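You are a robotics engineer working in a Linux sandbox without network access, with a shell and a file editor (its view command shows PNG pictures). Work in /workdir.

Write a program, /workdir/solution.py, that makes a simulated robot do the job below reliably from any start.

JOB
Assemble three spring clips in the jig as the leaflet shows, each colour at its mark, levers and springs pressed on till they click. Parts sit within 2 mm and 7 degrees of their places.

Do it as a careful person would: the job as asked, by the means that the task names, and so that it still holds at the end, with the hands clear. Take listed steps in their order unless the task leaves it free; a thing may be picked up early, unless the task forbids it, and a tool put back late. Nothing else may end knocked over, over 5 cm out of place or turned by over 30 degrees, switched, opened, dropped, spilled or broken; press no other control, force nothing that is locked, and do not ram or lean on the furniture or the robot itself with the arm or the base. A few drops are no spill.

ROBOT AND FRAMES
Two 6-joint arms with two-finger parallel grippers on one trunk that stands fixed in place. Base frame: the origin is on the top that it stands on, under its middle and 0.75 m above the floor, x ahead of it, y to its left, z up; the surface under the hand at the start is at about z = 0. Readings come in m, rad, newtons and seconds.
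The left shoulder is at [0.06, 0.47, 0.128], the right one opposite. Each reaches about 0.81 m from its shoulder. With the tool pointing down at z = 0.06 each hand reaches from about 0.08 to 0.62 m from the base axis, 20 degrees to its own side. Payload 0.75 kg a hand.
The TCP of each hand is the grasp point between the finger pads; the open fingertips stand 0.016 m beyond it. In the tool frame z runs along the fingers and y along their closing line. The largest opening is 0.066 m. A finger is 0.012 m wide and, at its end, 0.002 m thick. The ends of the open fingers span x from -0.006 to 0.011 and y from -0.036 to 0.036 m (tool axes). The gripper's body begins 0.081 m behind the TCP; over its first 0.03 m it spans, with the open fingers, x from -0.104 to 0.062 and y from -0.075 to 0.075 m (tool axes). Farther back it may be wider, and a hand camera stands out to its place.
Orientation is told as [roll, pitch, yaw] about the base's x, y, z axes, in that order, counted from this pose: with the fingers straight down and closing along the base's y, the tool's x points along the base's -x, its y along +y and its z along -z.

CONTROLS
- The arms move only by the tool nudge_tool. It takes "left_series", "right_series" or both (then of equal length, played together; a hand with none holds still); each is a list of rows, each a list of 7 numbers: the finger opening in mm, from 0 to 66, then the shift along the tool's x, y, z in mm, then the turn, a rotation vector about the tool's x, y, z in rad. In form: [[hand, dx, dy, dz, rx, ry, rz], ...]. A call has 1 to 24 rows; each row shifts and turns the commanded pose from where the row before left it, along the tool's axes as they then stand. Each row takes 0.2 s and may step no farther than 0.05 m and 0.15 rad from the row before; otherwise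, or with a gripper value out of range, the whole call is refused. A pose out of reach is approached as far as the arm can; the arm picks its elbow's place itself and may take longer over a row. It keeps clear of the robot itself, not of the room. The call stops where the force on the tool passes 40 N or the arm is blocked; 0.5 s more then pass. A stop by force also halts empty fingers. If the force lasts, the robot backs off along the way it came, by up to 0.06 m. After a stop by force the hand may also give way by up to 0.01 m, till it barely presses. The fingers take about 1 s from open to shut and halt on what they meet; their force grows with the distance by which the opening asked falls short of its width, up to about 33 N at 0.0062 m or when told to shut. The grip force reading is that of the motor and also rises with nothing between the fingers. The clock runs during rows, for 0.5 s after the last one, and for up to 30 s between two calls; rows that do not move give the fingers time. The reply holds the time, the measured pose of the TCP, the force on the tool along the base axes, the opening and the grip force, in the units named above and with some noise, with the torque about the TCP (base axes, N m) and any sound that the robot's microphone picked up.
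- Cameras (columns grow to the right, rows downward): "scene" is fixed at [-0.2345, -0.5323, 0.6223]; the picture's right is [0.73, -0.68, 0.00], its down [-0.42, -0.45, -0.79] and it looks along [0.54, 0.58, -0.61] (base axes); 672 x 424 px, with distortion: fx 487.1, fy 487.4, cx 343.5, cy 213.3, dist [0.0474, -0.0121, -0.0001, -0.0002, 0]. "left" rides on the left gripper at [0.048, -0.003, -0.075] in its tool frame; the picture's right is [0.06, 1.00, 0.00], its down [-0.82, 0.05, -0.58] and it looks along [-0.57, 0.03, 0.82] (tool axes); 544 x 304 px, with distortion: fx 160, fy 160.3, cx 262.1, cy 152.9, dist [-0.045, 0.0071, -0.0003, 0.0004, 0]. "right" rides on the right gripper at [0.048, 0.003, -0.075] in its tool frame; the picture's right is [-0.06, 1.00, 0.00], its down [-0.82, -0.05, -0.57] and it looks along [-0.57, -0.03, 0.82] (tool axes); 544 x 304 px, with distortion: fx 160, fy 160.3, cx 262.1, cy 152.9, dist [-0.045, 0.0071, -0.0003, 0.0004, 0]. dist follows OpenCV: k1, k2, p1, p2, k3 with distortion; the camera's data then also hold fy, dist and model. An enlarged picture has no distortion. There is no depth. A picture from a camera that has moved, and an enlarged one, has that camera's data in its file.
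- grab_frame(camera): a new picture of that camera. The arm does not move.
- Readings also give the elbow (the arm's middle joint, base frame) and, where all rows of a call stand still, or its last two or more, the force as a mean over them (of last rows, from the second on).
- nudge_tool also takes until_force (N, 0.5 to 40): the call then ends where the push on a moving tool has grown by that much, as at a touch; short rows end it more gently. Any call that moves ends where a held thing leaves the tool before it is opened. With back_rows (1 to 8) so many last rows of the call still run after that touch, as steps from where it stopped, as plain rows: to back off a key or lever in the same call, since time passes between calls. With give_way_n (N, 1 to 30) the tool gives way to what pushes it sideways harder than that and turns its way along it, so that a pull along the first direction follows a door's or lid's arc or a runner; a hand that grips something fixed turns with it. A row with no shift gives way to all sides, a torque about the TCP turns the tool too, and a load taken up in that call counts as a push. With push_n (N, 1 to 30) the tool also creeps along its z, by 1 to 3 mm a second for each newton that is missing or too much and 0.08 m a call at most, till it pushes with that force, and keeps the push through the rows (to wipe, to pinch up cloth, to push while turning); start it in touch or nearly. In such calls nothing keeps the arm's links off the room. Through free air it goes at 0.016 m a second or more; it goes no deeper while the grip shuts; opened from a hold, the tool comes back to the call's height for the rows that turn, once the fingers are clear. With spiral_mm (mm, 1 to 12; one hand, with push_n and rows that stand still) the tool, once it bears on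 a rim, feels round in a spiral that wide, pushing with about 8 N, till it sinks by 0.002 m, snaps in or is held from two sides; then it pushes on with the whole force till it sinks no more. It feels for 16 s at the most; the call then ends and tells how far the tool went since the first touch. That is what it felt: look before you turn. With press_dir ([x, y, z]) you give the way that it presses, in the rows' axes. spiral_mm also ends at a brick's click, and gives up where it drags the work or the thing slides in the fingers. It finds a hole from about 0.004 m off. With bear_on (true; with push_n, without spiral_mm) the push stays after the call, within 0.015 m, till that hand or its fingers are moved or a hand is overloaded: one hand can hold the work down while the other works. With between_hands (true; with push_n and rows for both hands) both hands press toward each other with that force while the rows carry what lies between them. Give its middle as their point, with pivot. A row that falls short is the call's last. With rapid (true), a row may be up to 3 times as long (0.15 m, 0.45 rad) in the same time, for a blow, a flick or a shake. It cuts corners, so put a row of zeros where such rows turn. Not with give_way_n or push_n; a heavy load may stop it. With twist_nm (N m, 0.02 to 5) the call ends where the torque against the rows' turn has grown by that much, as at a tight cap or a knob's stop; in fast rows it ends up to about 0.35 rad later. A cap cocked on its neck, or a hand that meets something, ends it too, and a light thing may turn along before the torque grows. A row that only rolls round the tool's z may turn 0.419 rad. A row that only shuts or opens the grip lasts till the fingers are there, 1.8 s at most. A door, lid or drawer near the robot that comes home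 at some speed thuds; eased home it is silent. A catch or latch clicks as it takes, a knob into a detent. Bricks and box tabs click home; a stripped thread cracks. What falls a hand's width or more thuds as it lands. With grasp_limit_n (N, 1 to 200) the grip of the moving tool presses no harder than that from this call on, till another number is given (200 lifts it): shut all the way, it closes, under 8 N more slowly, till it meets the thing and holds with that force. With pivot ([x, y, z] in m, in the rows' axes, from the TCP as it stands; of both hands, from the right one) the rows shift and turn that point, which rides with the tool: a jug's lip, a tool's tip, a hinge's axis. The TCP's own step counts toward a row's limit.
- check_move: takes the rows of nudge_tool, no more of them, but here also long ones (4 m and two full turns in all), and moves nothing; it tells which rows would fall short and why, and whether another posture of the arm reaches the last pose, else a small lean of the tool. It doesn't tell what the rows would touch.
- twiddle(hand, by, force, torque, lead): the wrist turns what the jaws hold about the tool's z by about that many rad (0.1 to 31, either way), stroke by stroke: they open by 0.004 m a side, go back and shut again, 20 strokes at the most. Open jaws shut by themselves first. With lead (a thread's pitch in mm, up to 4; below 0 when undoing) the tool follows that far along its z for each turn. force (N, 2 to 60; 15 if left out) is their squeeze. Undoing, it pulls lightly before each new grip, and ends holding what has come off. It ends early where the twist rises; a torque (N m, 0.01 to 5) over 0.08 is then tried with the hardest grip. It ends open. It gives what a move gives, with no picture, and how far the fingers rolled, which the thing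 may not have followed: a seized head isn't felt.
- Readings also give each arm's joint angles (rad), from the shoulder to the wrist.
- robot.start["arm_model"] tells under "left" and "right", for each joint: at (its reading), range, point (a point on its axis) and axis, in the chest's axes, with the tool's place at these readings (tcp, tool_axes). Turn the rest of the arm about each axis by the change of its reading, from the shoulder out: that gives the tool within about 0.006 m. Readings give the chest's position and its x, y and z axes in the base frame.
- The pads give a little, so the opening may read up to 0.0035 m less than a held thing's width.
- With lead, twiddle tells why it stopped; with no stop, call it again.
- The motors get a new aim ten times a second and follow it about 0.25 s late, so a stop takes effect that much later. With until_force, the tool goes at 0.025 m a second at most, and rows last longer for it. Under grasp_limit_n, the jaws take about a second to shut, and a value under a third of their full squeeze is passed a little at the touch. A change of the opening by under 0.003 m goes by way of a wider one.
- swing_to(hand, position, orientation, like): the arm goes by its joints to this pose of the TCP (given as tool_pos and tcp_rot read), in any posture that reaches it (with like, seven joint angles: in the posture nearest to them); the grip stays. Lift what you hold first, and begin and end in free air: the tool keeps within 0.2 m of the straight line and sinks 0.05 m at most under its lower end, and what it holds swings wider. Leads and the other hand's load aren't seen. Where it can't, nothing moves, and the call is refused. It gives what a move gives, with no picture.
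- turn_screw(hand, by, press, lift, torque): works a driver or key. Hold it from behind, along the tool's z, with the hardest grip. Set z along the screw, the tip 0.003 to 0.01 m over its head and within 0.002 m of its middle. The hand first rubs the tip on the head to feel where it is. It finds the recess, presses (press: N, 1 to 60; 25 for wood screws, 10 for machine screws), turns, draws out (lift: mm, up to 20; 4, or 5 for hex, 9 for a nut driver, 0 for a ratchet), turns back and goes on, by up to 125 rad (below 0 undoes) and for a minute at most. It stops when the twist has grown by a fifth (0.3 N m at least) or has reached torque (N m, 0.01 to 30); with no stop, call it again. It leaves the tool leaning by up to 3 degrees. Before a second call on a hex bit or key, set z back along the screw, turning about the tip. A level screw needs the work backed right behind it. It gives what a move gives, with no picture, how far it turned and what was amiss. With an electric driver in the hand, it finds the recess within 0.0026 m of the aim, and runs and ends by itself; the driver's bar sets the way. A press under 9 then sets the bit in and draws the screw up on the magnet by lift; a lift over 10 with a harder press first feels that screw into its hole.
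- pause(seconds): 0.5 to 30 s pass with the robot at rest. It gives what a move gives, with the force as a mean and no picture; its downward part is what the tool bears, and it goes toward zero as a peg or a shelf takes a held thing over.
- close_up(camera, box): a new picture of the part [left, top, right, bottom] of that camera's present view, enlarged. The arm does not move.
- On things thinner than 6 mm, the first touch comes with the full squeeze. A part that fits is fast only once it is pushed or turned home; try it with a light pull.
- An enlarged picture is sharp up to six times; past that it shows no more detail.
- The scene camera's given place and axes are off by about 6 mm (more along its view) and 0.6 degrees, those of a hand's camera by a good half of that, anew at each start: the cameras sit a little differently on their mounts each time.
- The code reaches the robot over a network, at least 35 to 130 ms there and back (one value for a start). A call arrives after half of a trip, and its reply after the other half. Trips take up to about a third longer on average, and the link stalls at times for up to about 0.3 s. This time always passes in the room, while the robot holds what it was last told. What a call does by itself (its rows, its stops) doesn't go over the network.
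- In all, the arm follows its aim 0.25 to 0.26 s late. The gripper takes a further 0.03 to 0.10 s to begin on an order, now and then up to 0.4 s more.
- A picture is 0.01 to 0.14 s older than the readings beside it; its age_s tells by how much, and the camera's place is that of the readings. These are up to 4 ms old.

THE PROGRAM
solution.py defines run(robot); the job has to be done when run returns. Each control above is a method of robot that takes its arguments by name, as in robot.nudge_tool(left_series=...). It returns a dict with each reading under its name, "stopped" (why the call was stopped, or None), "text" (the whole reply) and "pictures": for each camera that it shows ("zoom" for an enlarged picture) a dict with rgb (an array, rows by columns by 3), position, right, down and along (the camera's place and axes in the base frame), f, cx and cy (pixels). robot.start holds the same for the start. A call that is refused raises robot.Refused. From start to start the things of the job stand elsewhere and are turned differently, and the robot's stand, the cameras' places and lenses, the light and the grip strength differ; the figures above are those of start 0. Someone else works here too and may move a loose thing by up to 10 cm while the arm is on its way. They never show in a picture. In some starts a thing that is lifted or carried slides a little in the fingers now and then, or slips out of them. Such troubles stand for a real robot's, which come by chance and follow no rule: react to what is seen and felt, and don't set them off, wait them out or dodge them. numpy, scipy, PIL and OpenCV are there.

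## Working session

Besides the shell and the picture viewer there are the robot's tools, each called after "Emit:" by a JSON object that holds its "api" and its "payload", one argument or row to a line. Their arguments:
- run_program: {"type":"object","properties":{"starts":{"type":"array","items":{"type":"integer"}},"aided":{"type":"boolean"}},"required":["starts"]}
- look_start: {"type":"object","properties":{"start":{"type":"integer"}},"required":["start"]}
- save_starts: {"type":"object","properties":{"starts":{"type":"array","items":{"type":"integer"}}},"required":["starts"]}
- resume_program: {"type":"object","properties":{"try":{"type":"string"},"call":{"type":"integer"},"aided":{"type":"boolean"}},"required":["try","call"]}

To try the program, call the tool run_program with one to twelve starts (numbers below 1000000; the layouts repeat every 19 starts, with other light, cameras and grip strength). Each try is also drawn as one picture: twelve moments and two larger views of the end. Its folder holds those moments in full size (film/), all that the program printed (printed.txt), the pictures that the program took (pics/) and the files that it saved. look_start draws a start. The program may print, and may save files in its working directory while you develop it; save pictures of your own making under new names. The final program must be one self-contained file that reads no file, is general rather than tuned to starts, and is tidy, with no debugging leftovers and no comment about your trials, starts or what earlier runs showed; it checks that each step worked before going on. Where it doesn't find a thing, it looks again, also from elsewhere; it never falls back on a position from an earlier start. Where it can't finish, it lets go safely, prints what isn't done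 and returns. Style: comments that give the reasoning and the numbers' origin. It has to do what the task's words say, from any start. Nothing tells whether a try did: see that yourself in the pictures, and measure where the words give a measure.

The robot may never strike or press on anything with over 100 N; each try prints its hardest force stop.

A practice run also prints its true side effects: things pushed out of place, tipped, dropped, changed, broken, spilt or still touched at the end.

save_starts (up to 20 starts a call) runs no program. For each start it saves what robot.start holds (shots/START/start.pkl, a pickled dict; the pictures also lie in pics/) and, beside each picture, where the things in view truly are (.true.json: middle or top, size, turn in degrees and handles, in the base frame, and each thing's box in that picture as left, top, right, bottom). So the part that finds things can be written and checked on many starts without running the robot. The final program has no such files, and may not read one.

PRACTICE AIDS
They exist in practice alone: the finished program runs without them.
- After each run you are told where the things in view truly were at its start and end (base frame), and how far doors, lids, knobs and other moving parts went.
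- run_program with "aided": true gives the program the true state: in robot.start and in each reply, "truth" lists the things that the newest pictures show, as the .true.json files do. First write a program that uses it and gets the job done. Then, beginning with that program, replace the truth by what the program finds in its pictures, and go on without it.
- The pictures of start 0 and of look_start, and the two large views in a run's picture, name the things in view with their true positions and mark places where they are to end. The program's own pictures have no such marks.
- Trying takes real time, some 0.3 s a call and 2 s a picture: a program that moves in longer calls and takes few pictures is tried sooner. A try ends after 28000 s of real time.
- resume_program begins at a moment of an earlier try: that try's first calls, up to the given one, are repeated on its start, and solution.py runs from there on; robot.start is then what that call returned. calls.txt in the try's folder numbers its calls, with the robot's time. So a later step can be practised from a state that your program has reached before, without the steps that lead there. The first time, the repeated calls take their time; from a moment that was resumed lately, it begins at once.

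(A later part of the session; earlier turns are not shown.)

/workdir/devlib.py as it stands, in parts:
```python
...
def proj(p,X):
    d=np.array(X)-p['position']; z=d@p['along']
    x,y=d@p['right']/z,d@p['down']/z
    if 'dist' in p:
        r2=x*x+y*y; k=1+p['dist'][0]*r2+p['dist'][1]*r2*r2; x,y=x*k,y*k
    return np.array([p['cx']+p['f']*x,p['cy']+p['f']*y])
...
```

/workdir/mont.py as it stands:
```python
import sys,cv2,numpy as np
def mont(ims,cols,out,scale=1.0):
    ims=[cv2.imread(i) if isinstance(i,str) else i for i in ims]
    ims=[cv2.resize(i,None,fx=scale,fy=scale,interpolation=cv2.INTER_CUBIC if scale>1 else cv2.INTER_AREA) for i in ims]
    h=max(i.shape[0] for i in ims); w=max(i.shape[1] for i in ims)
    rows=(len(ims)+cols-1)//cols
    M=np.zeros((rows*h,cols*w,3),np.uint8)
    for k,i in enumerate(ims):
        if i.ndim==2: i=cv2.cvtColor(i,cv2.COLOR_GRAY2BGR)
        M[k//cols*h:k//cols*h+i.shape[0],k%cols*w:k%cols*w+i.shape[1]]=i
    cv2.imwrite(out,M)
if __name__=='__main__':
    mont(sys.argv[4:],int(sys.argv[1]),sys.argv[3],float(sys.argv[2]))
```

Emit:
{"api": "run_program", "payload": {
  "starts": [18],
  "aided": true
}}

```text
start 18: the program crashed; ended at 5 s after 4 calls; force stops 0; side effects: none; picture: runs/004_start18/film.png
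truly, at the start (base frame, m): large clip base middle [0.321, 0.198, 0.021], turned 10.0 degrees; large clip base middle [0.327, 0.15, 0.021], turned -175.0 degrees; large clip base middle [0.339, 0.103, 0.021], turned 6.0 degrees; red clip lever middle [0.187, -0.271, 0.017], turned -14.0 degrees; large clip spring middle [0.185, 0.315, 0.006], turned 73.0 degrees; yellow clip lever middle [0.165, -0.316, 0.017], turned -8.0 degrees; large clip spring middle [0.386, -0.049, 0.006], turned 135.0 degrees; blue clip lever middle [0.187, -0.222, 0.017], turned 171.0 degrees; large clip spring middle [0.367, -0.099, 0.006], turned -98.0 degrees; ribbed parts board middle [0.329, 0.15, 0.008], turned -82.0 degrees; leaflet middle [0.53, -0.071, 0.133], turned -93.0 degrees; thick black washer middle [0.41, 0.463, 0.016], turned -90.0 degrees; brass thumb nut middle [0.245, 0.45, 0.009], turned 90.0 degrees; ribbed parts board middle [0.179, -0.27, 0.008], turned -101.0 degrees; brass thumb nut middle [0.18, 0.45, 0.009], turned 90.0 degrees; copper sprue bush middle [0.41, 0.515, 0.019], turned -90.0 degrees
truly, at the end (base frame, m): large clip base middle [0.321, 0.198, 0.021], turned 10.0 degrees; large clip base middle [0.327, 0.15, 0.021], turned -175.0 degrees; large clip base middle [0.339, 0.103, 0.021], turned 6.0 degrees; red clip lever middle [0.187, -0.271, 0.017], turned -14.0 degrees; yellow clip lever middle [0.165, -0.316, 0.017], turned -8.0 degrees; large clip spring middle [0.386, -0.049, 0.006], turned 135.0 degrees; blue clip lever middle [0.187, -0.222, 0.017], turned 171.0 degrees; large clip spring middle [0.367, -0.099, 0.006], turned -98.0 degrees; ribbed parts board middle [0.329, 0.15, 0.008], turned -82.0 degrees; ribbed parts board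 middle [0.179, -0.27, 0.008], turned -101.0 degrees; leaflet middle [0.53, -0.071, 0.133], turned -93.0 degrees; thick black washer middle [0.41, 0.463, 0.016], turned -90.0 degrees; brass thumb nut middle [0.18, 0.45, 0.009], turned 90.0 degrees; copper sprue bush middle [0.41, 0.515, 0.019], turned -90.0 degrees; wooden bush holder middle [0.41, 0.515, 0.009], turned -90.0 degrees; steel locating ring middle [0.33, 0.55, 0.005], turned -90.0 degrees
right [ 0.3 -0.3  0.2] -> [0.2998, -0.2976, 0.1989] [0.0, 0.012, 0.005] [5.5, 4.5, 2.8] None 2.6
left [0.3748 0.1548 0.06  ] -> [0.3758, 0.155, 0.0663] [-0.009, -0.01, 0.098] [-0.1, 1.1, 2.4] None 4.8
Traceback (most recent call last):
  File "solution.py", line 55, in run
    views('left','base',[0.327,0.15,0.02],[(0.1,0,-0.048,0.06,3.5),(0.1,0,0.02,0.06,4),(-1.47,0,-0.048,0.06,4),(-1.47,0,0.04,0.06,5),(-1.47,-0.5,0.05,0.06,5),(-0.7,-0.3,0.03,0.06,5)])
    ~~~~~^^^^^^^^^^^^^^^^^^^^^^^^^^^^^^^^^^^^^^^^^^^^^^^^^^^^^^^^^^^^^^^^^^^^^^^^^^^^^^^^^^^^^^^^^^^^^^^^^^^^^^^^^^^^^^^^^^^^^^^^^^^^^^^^^^^^^^^^^^^^^^^^^^^^^^^^^^^^^^^^^^^^^^^^^^^^^^
  File "solution.py", line 54, in views
    d.zoom(h,proj(p,X),zoom,f'{name}{i}z')
    ~~~~~~^^^^^^^^^^^^^^^^^^^^^^^^^^^^^^^^
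  File "solution.py", line 42, in zoom
    r=s.robot.close_up(camera=h,box=[int(round(v)) for v in(uv[0]-w/2,uv[1]-hh/2,uv[0]+w/2,uv[1]+hh/2)]); p=r['pictures']['zoom']; p['read']={k:v for k,v in r.items() if k!='pictures'}
Refused: -5 is not a number from 0 to 304
```

```bash
cd /workdir; python3 - <<'E'
s=open('devlib.py').read()
s=s.replace("        r=s.robot.close_up(","        W,H=w*z,hh*z; uv=(np.clip(uv[0],w/2,W-w/2),np.clip(uv[1],hh/2,H-hh/2))\n        r=s.robot.close_up(")
open('devlib.py','w').write(s)
E
sed -i 's/-0.048,/-0.035,/g' exp.py; cat devlib.py exp.py > solution.py
```

```text
(no output)
```

Emit:
{"api": "run_program", "payload": {
  "starts": [18]
}}

```text
start 18: the program ran to its end; ended at 61 s after 70 calls; force stops 0; side effects: none; picture: runs/005_start18/film.png
truly, at the start (base frame, m): large clip base middle [0.321, 0.198, 0.021], turned 10.0 degrees; large clip base middle [0.327, 0.15, 0.021], turned -175.0 degrees; large clip base middle [0.339, 0.103, 0.021], turned 6.0 degrees; red clip lever middle [0.187, -0.271, 0.017], turned -14.0 degrees; large clip spring middle [0.185, 0.315, 0.006], turned 73.0 degrees; yellow clip lever middle [0.165, -0.316, 0.017], turned -8.0 degrees; large clip spring middle [0.386, -0.049, 0.006], turned 135.0 degrees; blue clip lever middle [0.187, -0.222, 0.017], turned 171.0 degrees; large clip spring middle [0.367, -0.099, 0.006], turned -98.0 degrees; ribbed parts board middle [0.329, 0.15, 0.008], turned -82.0 degrees; leaflet middle [0.53, -0.071, 0.133], turned -93.0 degrees; thick black washer middle [0.41, 0.463, 0.016], turned -90.0 degrees; brass thumb nut middle [0.245, 0.45, 0.009], turned 90.0 degrees; ribbed parts board middle [0.179, -0.27, 0.008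], turned -101.0 degrees; brass thumb nut middle [0.18, 0.45, 0.009], turned 90.0 degrees; copper sprue bush middle [0.41, 0.515, 0.019], turned -90.0 degrees
truly, at the end (base frame, m): large clip base middle [0.321, 0.198, 0.021], turned 10.0 degrees; large clip base middle [0.327, 0.15, 0.021], turned -175.0 degrees; large clip base middle [0.339, 0.103, 0.021], turned 6.0 degrees; red clip lever middle [0.187, -0.271, 0.017], turned -14.0 degrees; large clip spring middle [0.185, 0.315, 0.006], turned 73.0 degrees; yellow clip lever middle [0.165, -0.316, 0.017], turned -8.0 degrees; blue clip lever middle [0.187, -0.222, 0.017], turned 171.0 degrees; ribbed parts board middle [0.329, 0.15, 0.008], turned -82.0 degrees; ribbed parts board middle [0.179, -0.27, 0.008], turned -101.0 degrees; brass thumb nut middle [0.18, 0.45, 0.009], turned 90.0 degrees; brass thumb nut middle [0.245, 0.45, 0.009], turned 90.0 degrees; leaflet middle [0.53, -0.071, 0.133], turned -93.0 degrees; brass core insert middle [0.25, 0.525, 0.008], turned -80.0 degrees; thick black washer middle [0.41, 0.463, 0.016], turned -90.0 degrees; steel locating ring middle [0.33, 0.55, 0.005], turned -90.0 degrees; copper sprue bush middle [0.41, 0.515, 0.019], turned -90.0 degrees
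012, 0.099] [6.3, -6.6, -1.0] None 6.5
left [0.3305 0.1152 0.06  ] -> [0.3305, 0.1166, 0.0624] [0.007, -0.004, -1.464] [-4.8, 6.9, -1.3] None 10.2
left [0.323  0.1898 0.06  ] -> [0.3224, 0.1891, 0.0524] [-0.009, 0.019, -1.471] [5.3, -6.7, -1.8] None 12.1
left [0.322  0.1997 0.06  ] -> [0.3213, 0.1982, 0.056] [-0.014, -0.492, -1.469] [5.3, -4.6, -1.6] None 14.2
left [0.3041 0.1693 0.06  ] -> [0.3046, 0.1722, 0.0617] [0.005, -0.305, -0.703] [-3.6, 4.6, -0.2] None 16.7
left [0.25 0.25 0.15] -> [0.2477, 0.2506, 0.1434] [0.018, 0.006, -0.007] [-0.2, -0.4, -5.2] None 18.9
left [0.2184 0.3047 0.03  ] -> [0.2207, 0.301, 0.0349] [-0.009, -0.017, -0.3] [-0.4, -1.5, 3.0] None 20.9
left [0.1563 0.3239 0.03  ] -> [0.1588, 0.3222, 0.0297] [-0.002, -0.005, -0.299] [4.5, -5.5, -2.7] None 22.9
left [0.1938 0.3437 0.03  ] -> [0.1936, 0.3443, 0.0309] [0.009, -0.003, -1.873] [-4.3, 2.8, 0.5] None 26.7
left [0.1968 0.3532 0.04  ] -> [0.1962, 0.3451, 0.0317] [-0.007, -0.131, -1.878] [6.0, -4.1, -0.5] None 28.0
left [0.1714 0.3417 0.04  ] -> [0.196, 0.3454, 0.0315] [-0.005, -0.131, -1.878] [4.3, -4.3, -1.0] None 29.1
left [0.25 0.25 0.2 ] -> [0.1773, 0.2031, 0.1706] [0.154, 0.065, -0.77] [-1.9, 6.4, -2.5] None 31.9
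right [ 0.221  -0.2793  0.05  ] -> [0.2224, -0.2765, 0.0558] [0.026, -0.005, -0.239] [0.7, 1.5, 3.3] None 34.1
right [ 0.1953 -0.237   0.05  ] -> [0.1942, -0.2392, 0.0525] [-0.003, -0.014, 1.324] [-1.6, -5.1, -0.5] None 37.8
right [ 0.1775 -0.3098  0.05  ] -> [0.1803, -0.3059, 0.051] [-0.003, -0.01, 1.333] [3.0, 6.3, -1.8] None 39.7
right [ 0.1607 -0.2854  0.06  ] -> [0.1603, -0.2838, 0.0615] [0.002, -0.311, 0.499] [1.5, 5.1, 0.4] None 42.6
right [ 0.25 -0.1   0.15] -> [0.246, -0.1035, 0.1528] [0.009, -0.01, 0.01] [-3.9, -6.9, -2.3] None 45.2
right [0.26 0.   0.13] -> [0.2598, -0.0013, 0.1346] [0.005, -0.004, 0.003] [-3.9, -11.3, -3.2] None 47.0
right [0.26 0.   0.06] -> [0.26, 0.0008, 0.0705] [0.012, -0.007, 0.003] [2.0, 1.6, 2.2] None 48.9
right [0.205 0.    0.06 ] -> [0.2049, -0.0034, 0.0497] [-0.026, 0.005, 0.003] [4.3, 11.3, -1.8] None 50.5
right [0.225 0.035 0.06 ] -> [0.2227, 0.0344, 0.0653] [-0.009, -0.007, 1.57] [-4.2, -12.4, -1.2] None 54.2
right [ 0.225 -0.04   0.07 ] -> [0.2216, -0.0384, 0.0615] [0.0, 0.021, 1.569] [3.1, 10.1, -0.5] None 56.1
right [ 0.225 -0.05   0.07 ] -> [0.2222, -0.0482, 0.0637] [0.009, -0.482, 1.572] [3.6, 7.9, -2.4] None 58.3
right [ 0.2021 -0.0193  0.07  ] -> [0.2018, -0.0213, 0.0746] [0.0, -0.311, 0.7] [-1.9, -8.0, -0.1] None 61.0
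```

```bash
cd /workdir/runs/005_start18; python3 ../../mont.py 3 1.2 ../../v/a.png base?z.png spr?z.png;  python3 ../../mont.py 3 1.2 ../../v/b.png lev?z.png jig?z.png jig1f.png
```

```text
(no output)
```

View /workdir/v/a.png

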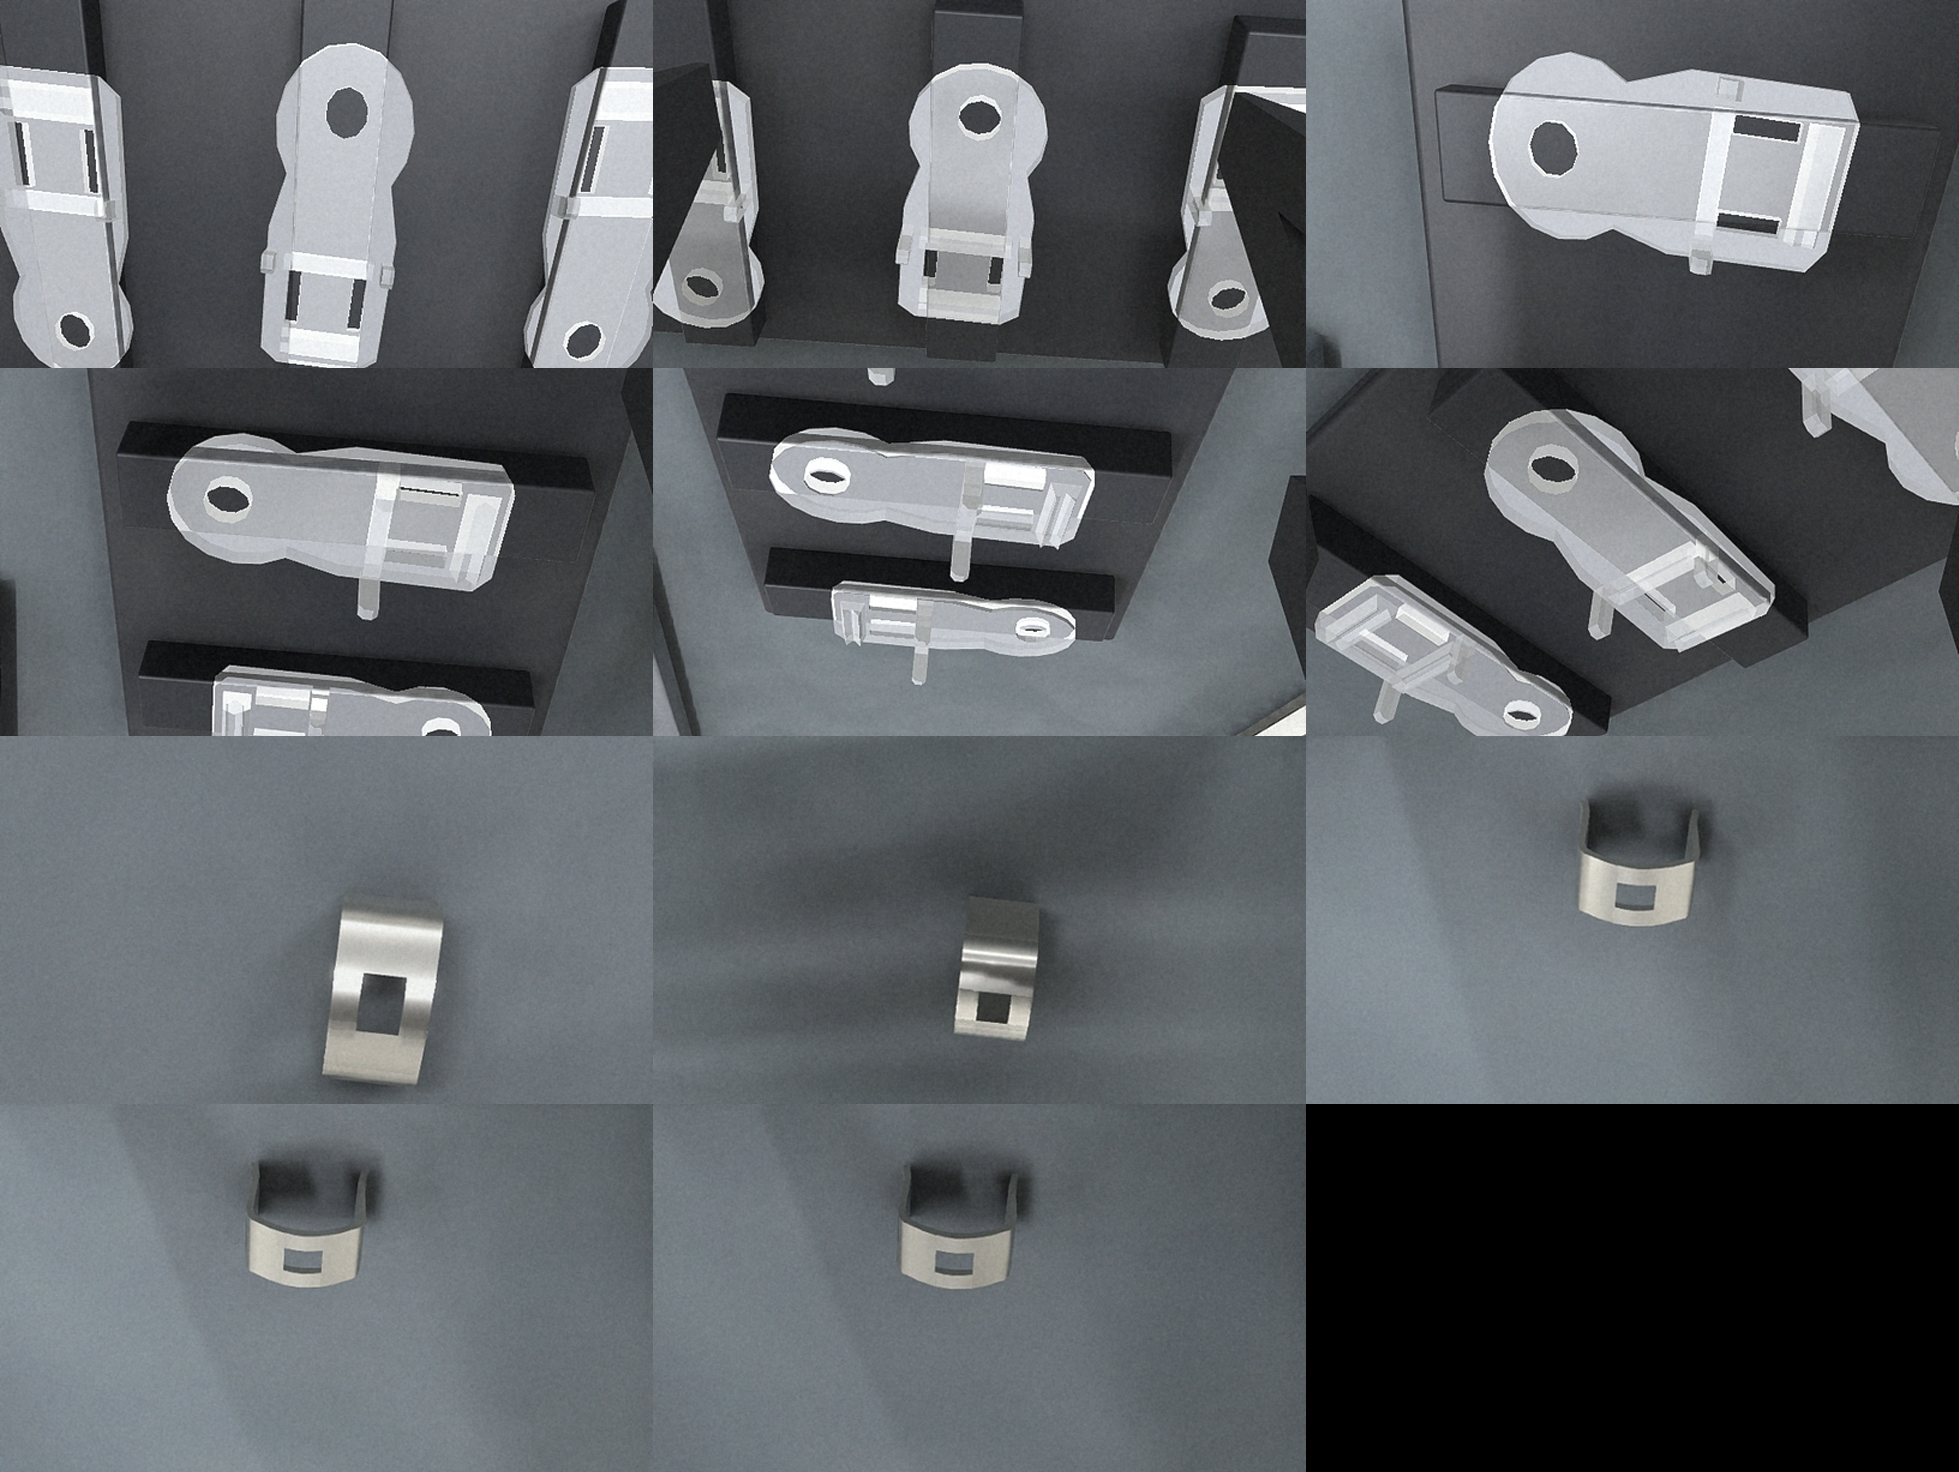

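View /workdir/v/b.png

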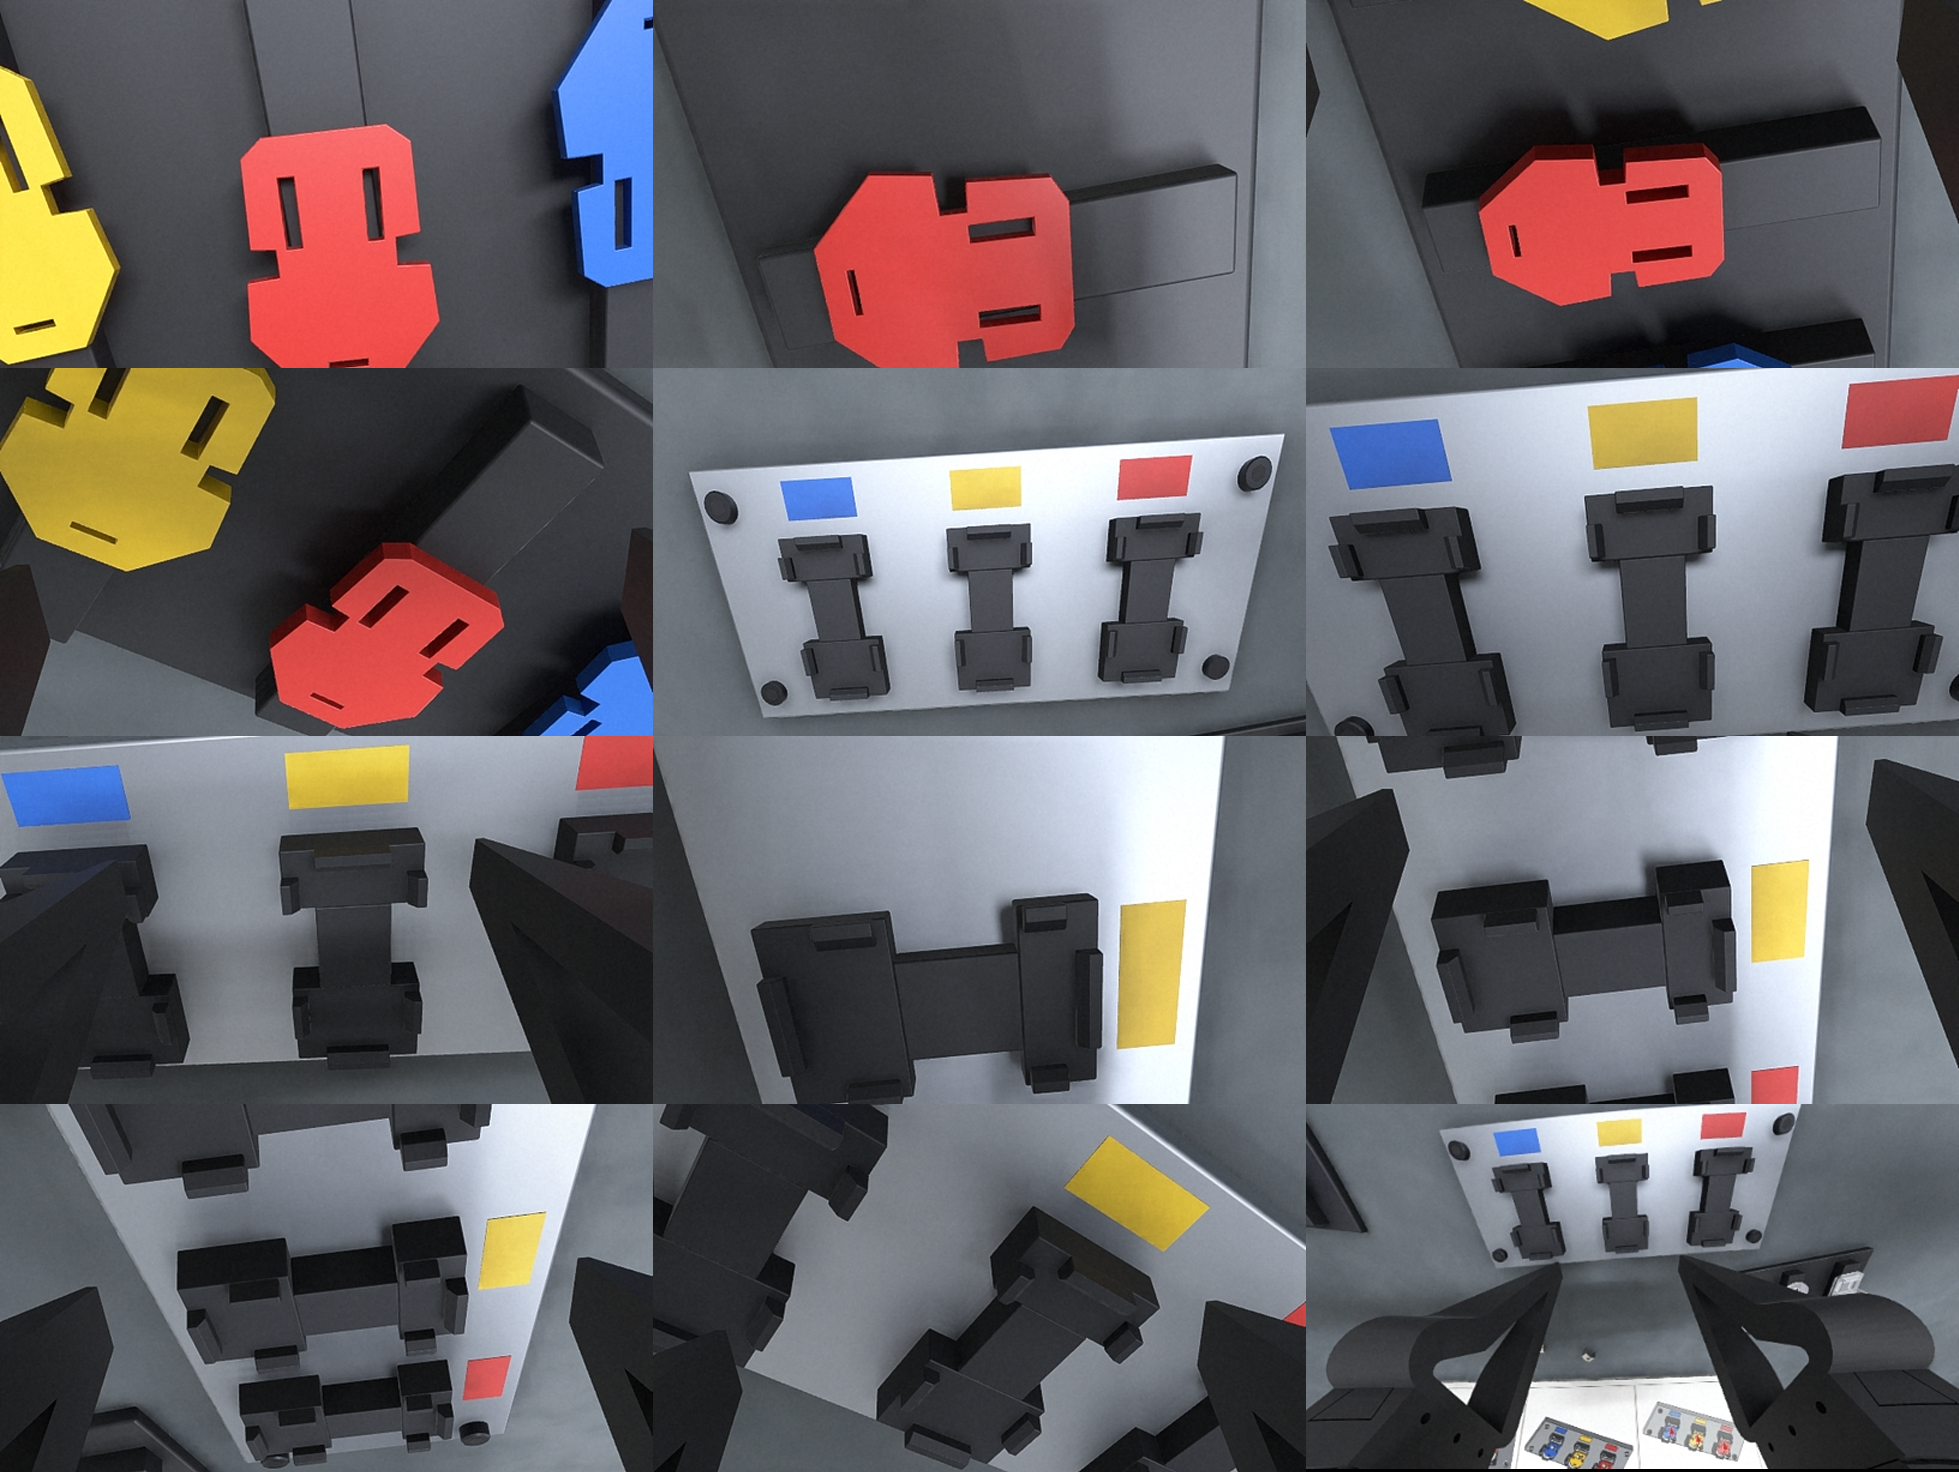

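```bash
cd /workdir; cat > vt.py <<'E'
import numpy as np, cv2, pickle
from scipy.spatial.transform import Rotation as Rot
np.set_printoptions(precision=3,suppress=True,linewidth=170)
def load(f): return pickle.load(open(f,'rb'))
def K(p): return np.array([[p['f'],0,p['cx']],[0,p['f'],p['cy']],[0,0,1]])
def camT(p):
    T=np.eye(4); T[:3,:3]=Rot.from_matrix(np.c_[p['right'],p['down'],p['along']]).as_matrix(); T[:3,3]=np.array(p['position'])*1000; return T
def pose(x,y,z,yaw):
    T=np.eye(4); T[:3,:3]=Rot.from_euler('z',yaw,degrees=True).as_matrix(); T[:3,3]=x,y,z; return T
def rect(p,Tco,z,xr,yr,s=16,grid=5,gamma=1):
    # Tco: object in camera. image x right = obj x, image up = obj y
    xs=np.arange(xr[0],xr[1],1/s); ys=np.arange(yr[1],yr[0],-1/s)
    X,Y=np.meshgrid(xs,ys); P=np.stack([X,Y,np.full_like(X,z)],-1)@Tco[:3,:3].T+Tco[:3,3]
    u=p['f']*P[...,0]/P[...,2]+p['cx']; v=p['f']*P[...,1]/P[...,2]+p['cy']
    im=cv2.remap(p['rgb'][:,:,::-1].copy(),u.astype('f4'),v.astype('f4'),cv2.INTER_CUBIC)
    im=(255*(im/255.)**gamma).astype('u1')
    if grid:
        o=im.copy()
        for x in range(int(np.ceil(xr[0]/grid))*grid,int(xr[1]),grid):
            c=int(round((x-xr[0])*s)); cv2.line(o,(c,0),(c,im.shape[0]),(0,255,0),1); cv2.putText(im,str(x),(c+2,12),0,0.4,(0,255,255),1)
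        for y in range(int(np.ceil(yr[0]/grid))*grid,int(yr[1]),grid):
            c=int(round((yr[1]-y)*s)); cv2.line(o,(0,c),(im.shape[1],c),(0,255,0),1); cv2.putText(im,str(y),(2,c-2),0,0.4,(0,255,255),1)
        im=cv2.addWeighted(im,0.75,o,0.25,0)
    return im
E
python3 - <<'E'
from vt import *
from mont import mont
R='runs/005_start18/'
p=load(R+'lev2z.pkl'); a=rect(p,np.linalg.inv(camT(p))@pose(187,-271,0,-14),19,(-32,32),(-25,25),14)
p=load(R+'base2z.pkl'); b=rect(p,np.linalg.inv(camT(p))@pose(327,150,0,-175),17.5,(-32,32),(-25,25),14)
p=load(R+'jig0z.pkl'); c=rect(p,np.linalg.inv(camT(p))@pose(221,0,0,90),8,(-110,110),(-60,60),8,10,0.7)
mont([a,b],2,'v/a.png'); cv2.imwrite('v/b.png',c)
E
```

```text
(no output)
```

View /workdir/v/a.png

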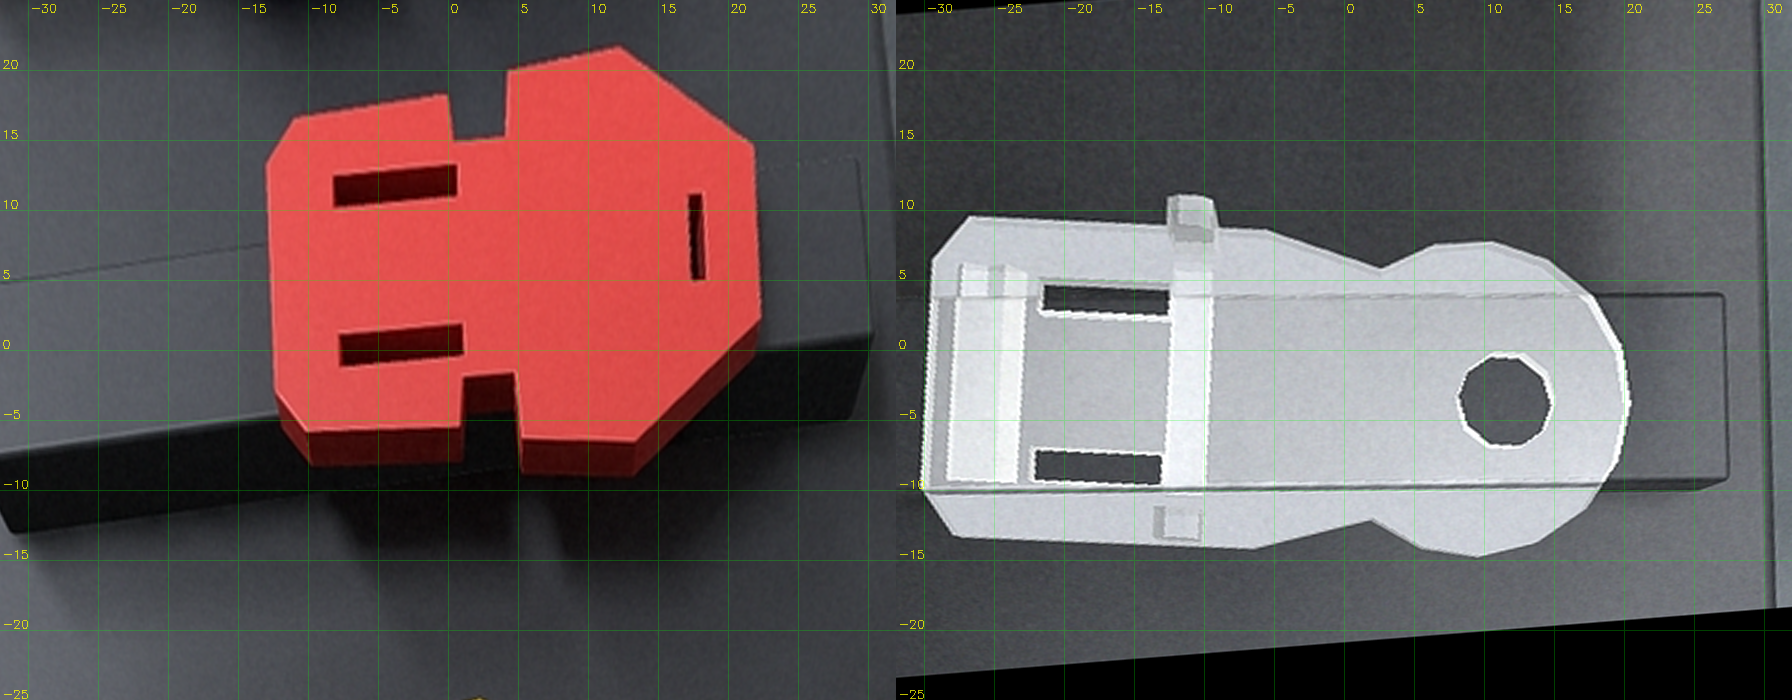

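View /workdir/v/b.png

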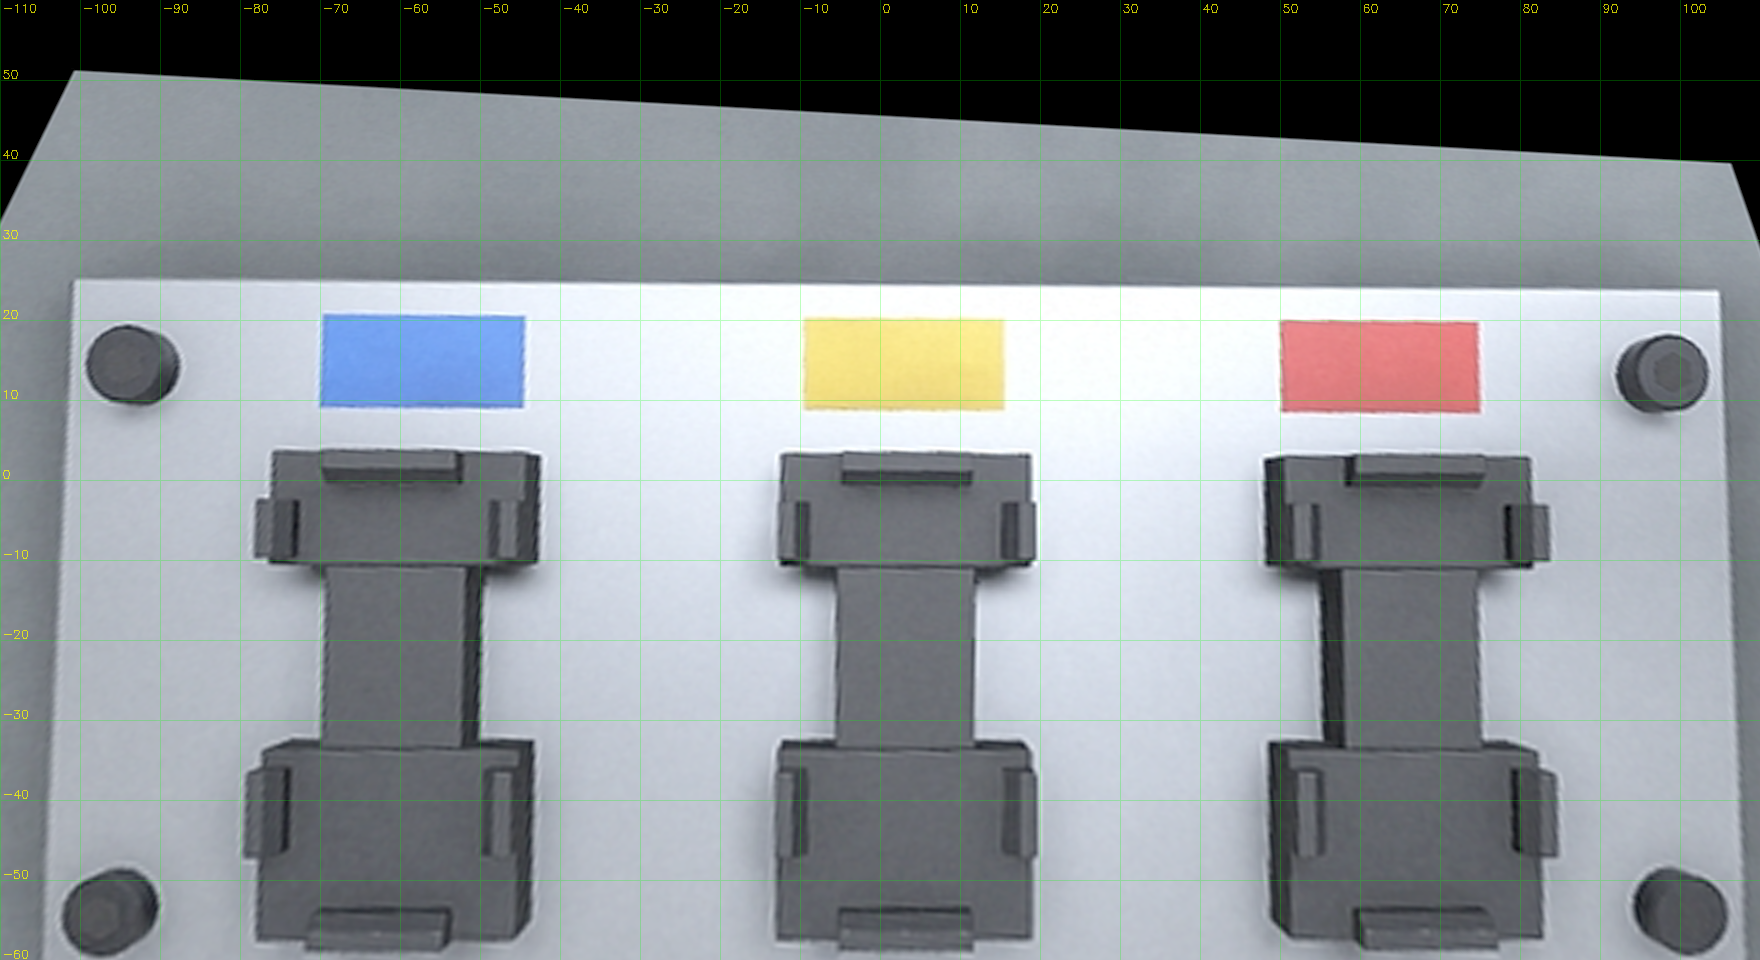

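```bash
cd /workdir; cat > mv.py <<'E'
# offline multi-view parametric edge fitter
from vt import *
from scipy.optimize import least_squares
from scipy.ndimage import map_coordinates, gaussian_filter
def sym(h):
    h=[tuple(p) for p in h]
    o=[(x,-y) for x,y in h if y!=0][::-1]
    return np.array(h+o,float)
def rectp(x0,x1,y0,y1): return np.array([(x0,y0),(x1,y0),(x1,y1),(x0,y1)],float)
def prism(loops,a,b,axis='z',use='tbv',off=(0,0,0)):
    """returns faces (list of list of loops 3D) and edges"""
    def up(L,h):
        P=np.c_[L,np.full(len(L),h)]
        return {'z':P,'x':P[:,[2,0,1]],'y':P[:,[0,2,1]]}[axis]+off
    faces=[[up(L,a) for L in loops],[up(L,b) for L in loops]]; edges=[]
    for L in loops:
        A,B=up(L,a),up(L,b); n=len(L)
        for i in range(n):
            j=(i+1)%n
            faces.append([np.array([A[i],A[j],B[j],B[i]])])
            if 't' in use: edges.append((B[i],B[j]))
            if 'b' in use: edges.append((A[i],A[j]))
            if 'v' in use: edges.append((A[i],B[i]))
    return faces,edges
def join(*s): return sum((x[0] for x in s),[]),sum((x[1] for x in s),[])
def visible(faces,X,C,eps=0.08):
    D=C-X; D/=np.linalg.norm(D,axis=1)[:,None]; vis=np.ones(len(X),bool)
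    for loops in faces:
        L=loops[0]; n=np.cross(L,np.roll(L,-1,0)).sum(0); nn=np.linalg.norm(n)
        if nn<1e-9: continue
        n/=nn; den=D@n; den[abs(den)<1e-9]=1e-9; t=((L[0]-X)@n)/den
        m=np.flatnonzero(vis&(t>eps))
        if not len(m): continue
        H=X[m]+D[m]*t[m,None]; ax=[i for i in range(3) if i!=np.argmax(abs(n))]
        x,y=H[:,ax[0],None],H[:,ax[1],None]
        A=np.vstack(loops)[:,ax]; B=np.vstack([np.roll(l,-1,0) for l in loops])[:,ax]
        dy=B[:,1]-A[:,1]; dy[dy==0]=1e-12
        c=((A[:,1]>y)!=(B[:,1]>y))&(x<A[:,0]+(y-A[:,1])/dy*(B[:,0]-A[:,0]))
        vis[m[c.sum(1)%2==1]]=False
    return vis
def v2T(v):
    T=np.eye(4); T[:3,:3]=Rot.from_rotvec(v[:3]).as_matrix(); T[:3,3]=v[3:]; return T
def T2v(T): return np.r_[Rot.from_matrix(T[:3,:3]).as_rotvec(),T[:3,3]]
def pr(p,T,X):
    P=X@T[:3,:3].T+T[:3,3]; return P[:,:2]/P[:,2:]*p['f']+[p['cx'],p['cy']]
def pnp(p,X,uv,T0):
    X=np.array(X,float); uv=np.array(uv,float); v0=T2v(T0)
    r=least_squares(lambda v:np.r_[(pr(p,v2T(v),X)-uv).ravel(),Rot.from_matrix(v2T(v)[:3,:3]@T0[:3,:3].T).as_rotvec()*10],v0); return v2T(r.x)
def match(p,T,model,rad,step=3.0,gamma=1,thr=2.0):
    faces,edges=model; E=np.array(edges)
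    a,b=pr(p,T,E[:,0]),pr(p,T,E[:,1]); ln=np.linalg.norm(b-a,axis=1)
    idx=[];ts=[]
    for i,l in enumerate(ln):
        n=int((l-4)//step)
        if 0<n<2000: idx+=[i]*n; ts+=list((2+(np.arange(n)+.5)/n*(l-4))/l)
    idx=np.array(idx);ts=np.array(ts)
    X=E[idx,0]+(E[idx,1]-E[idx,0])*ts[:,None]; uv=pr(p,T,X); H,W=p['rgb'].shape[:2]
    ok=(uv[:,0]>rad+3)&(uv[:,0]<W-rad-4)&(uv[:,1]>rad+3)&(uv[:,1]<H-rad-4)
    idx,X,uv=idx[ok],X[ok],uv[ok]
    ok=visible(faces,X,np.linalg.inv(T)[:3,3]); idx,X,uv=idx[ok],X[ok],uv[ok]
    d=(b-a)[idx]/ln[idx,None]; nr=np.c_[-d[:,1],d[:,0]]
    s=np.arange(-rad-1,rad+1.01,0.25)
    if '_im' not in p: p['_im']=gaussian_filter(255*(p['rgb']/255.)**gamma,(0.7,0.7,0))
    im=p['_im']; prof=0
    for o in (-2,-1,0,1,2):
        Q=uv[:,None]+nr[:,None]*s[None,:,None]+d[:,None]*o
        prof=prof+np.stack([map_coordinates(im[...,c],[Q[...,1],Q[...,0]],order=1) for c in range(3)],-1)/5
    g=np.linalg.norm(prof[:,4:]-prof[:,:-4],axis=2); s=s[2:-2]
    pk=(g[:,1:-1]>=g[:,:-2])&(g[:,1:-1]>g[:,2:]); sc=np.where(pk,g[:,1:-1]*np.exp(-.5*(s[1:-1]/rad)**2*2),0)
    k=sc.argmax(1)+1; r=np.arange(len(k)); g0,g1,g2=g[r,k-1],g[r,k],g[r,k+1]
    off=s[k]+0.25*0.5*(g0-g2)/np.minimum(g0-2*g1+g2,-1e-9)
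    ok=(sc.max(1)>thr)
    return idx[ok],(uv+nr*off[:,None])[ok],np.minimum(g1[ok]/10,1)**.5,uv
def resid(p,T,E,m):
    a,b=pr(p,T,E[m[0],0]),pr(p,T,E[m[0],1]); d=b-a; d/=np.linalg.norm(d,axis=1)[:,None]+1e-12
    q=m[1]-a; return (q[:,1]*d[:,0]-q[:,0]*d[:,1])*m[2]
def fit(build,par,free,views,Ts,rads,gamma=1,prior=0.5,thr=2.0,extra=None):
    par=dict(par); par0=dict(par); Ts=list(Ts)
    for rad in rads:
        model=build(par); ms=[match(p,T,model,rad,gamma=gamma,thr=thr) for p,T in zip(views,Ts)]
        nf=len(free); cache={}
        def f(x):
            key=x[:nf].tobytes()
            if key not in cache:
                q=dict(par); q.update(zip(free,x[:nf])); cache[key]=np.array(build(q)[1])
            E=cache[key]
            TT=[T@v2T(x[nf+6*i:nf+6*i+6]) for i,T in enumerate(Ts)]
            return np.concatenate([resid(p,T,E,m) for p,T,m in zip(views,TT,ms)]+[(x[:nf]-[par0[k] for k in free])*prior]+([extra(TT)] if extra else []))
        r=least_squares(f,np.r_[[par[k] for k in free],np.zeros(6*len(Ts))],loss='cauchy',f_scale=max(0.35,rad/6),x_scale='jac',max_nfev=12)
        par.update(zip(free,r.x[:nf])); Ts=[T@v2T(r.x[nf+6*i:nf+6*i+6]) for i,T in enumerate(Ts)]
    E=np.array(build(par)[1])
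    print('med res',[round(float(np.median(abs(resid(p,T,E,m)/m[2]))),2) for p,T,m in zip(views,Ts,ms)])
    return par,Ts
def draw(p,T,model,sc=2,gamma=1):
    im=cv2.resize((255*(p['rgb'][:,:,::-1]/255.)**gamma).astype('u1'),None,fx=sc,fy=sc,interpolation=cv2.INTER_CUBIC)
    for u in match(p,T,model,1,step=2.5)[3]:
        cv2.circle(im,tuple(int(x) for x in np.round(((u+.5)*sc-.5)*16)),12,(0,255,0),-1,cv2.LINE_AA,4)
    return im
def show(par): print(', '.join(f'{k}={v:.2f}' for k,v in par.items()))
E
cat > m_lever.py <<'E'
from mv import *
from mont import mont
R='runs/005_start18/'
par=dict(L=18,ya=8.5,xb=-15.6,yb=11.5,xc=-4.3,yc=12.3,xd=-4.3,yd=8.7,xe=-0.5,ye=8.7,xf=0,yf=13.5,xg=8.3,yg=14.5,yh=6.4,s0=-13.3,s1=-4.2,sa=4.7,sb=7,t0=13.2,t1=14.3,ty=3.2,h=4)
def build(q):
    globals().update(q)
    o=sym([(-L,ya),(xb,yb),(xc,yc),(xd,yd),(xe,ye),(xf,yf),(xg,yg),(L,yh)])
    return prism([o,rectp(s0,s1,sa,sb),rectp(s0,s1,-sb,-sa),rectp(t0,t1,-ty,ty)],0,h)
if __name__=='__main__':
    views=[load(R+f'lev{i}z.pkl') for i in range(4)]
    tl=lambda k,pts:[((x-653*(k%3))/1.2,(y-368*(k//3))/1.2) for x,y in pts]
    W=pose(187,-271,15,-14)
    pts=[([(-18,8.5,4),(-18,-8.5,4),(8.3,14.5,4),(8.3,-14.5,4)],[(387,125),(260,140),(439,320),(251,338)]),
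     ([(-15.6,11.5,4),(-15.6,-11.5,4),(18,6.4,4),(18,-6.4,4)],[(1060,348),(1051,177),(832,338),(815,250)]),
     ([(-15.6,11.5,4),(-15.6,-11.5,4),(8.3,14.5,4),(8.3,-14.5,4)],[(1712,276),(1707,158),(1562,305),(1535,160)]),
     ([(-15.6,11.5,4),(-15.6,-11.5,4),(18,6.4,4),(18,-6.4,4)],[(501,626),(382,560),(335,728),(278,698)])]
    Ts=[pnp(p,X,tl(k,uv),np.linalg.inv(camT(p))@W) for k,(p,(X,uv)) in enumerate(zip(views,pts))]
    par,Ts=fit(build,par,[],views,Ts,[6,4])
    par,Ts=fit(build,par,[k for k in par if k!='L'],views,Ts,[5,4,3,2,2]); show(par)
    for p,T in zip(views,Ts): print(T2v(W@np.linalg.inv(T)@np.linalg.inv(camT(p)))[:3]*57.3,(W@np.linalg.inv(T))[:3,3]-camT(p)[:3,3])
    mont([draw(p,T,build(par),1.5) for p,T in zip(views,Ts)],2,'v/a.png')
E
time python3 m_lever.py
```

```text
med res [0.26, 0.65, 0.29, 0.28]
med res [0.13, 0.3, 0.14, 0.1]
L=18.00, ya=8.72, xb=-15.74, yb=11.87, xc=-4.18, yc=12.52, xd=-3.95, yd=8.82, xe=-0.08, ye=8.85, xf=0.24, yf=13.78, xg=8.53, yg=14.78, yh=6.44, s0=-13.06, s1=-3.77, sa=4.80, sb=7.22, t0=13.06, t1=14.09, ty=3.51, h=3.56
[ 1.779  2.999 -2.162] [-4.672 -0.493  7.281]
[-8.992  6.301 -2.563] [3.202 7.88  6.493]
[ 1.755  3.451 -2.155] [ -3.83  -10.913   2.09 ]
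[-0.132  3.501 -2.217] [-6.6  -9.64  1.18]
real	0m4.309s
user	0m5.466s
sys	0m0.297s
```

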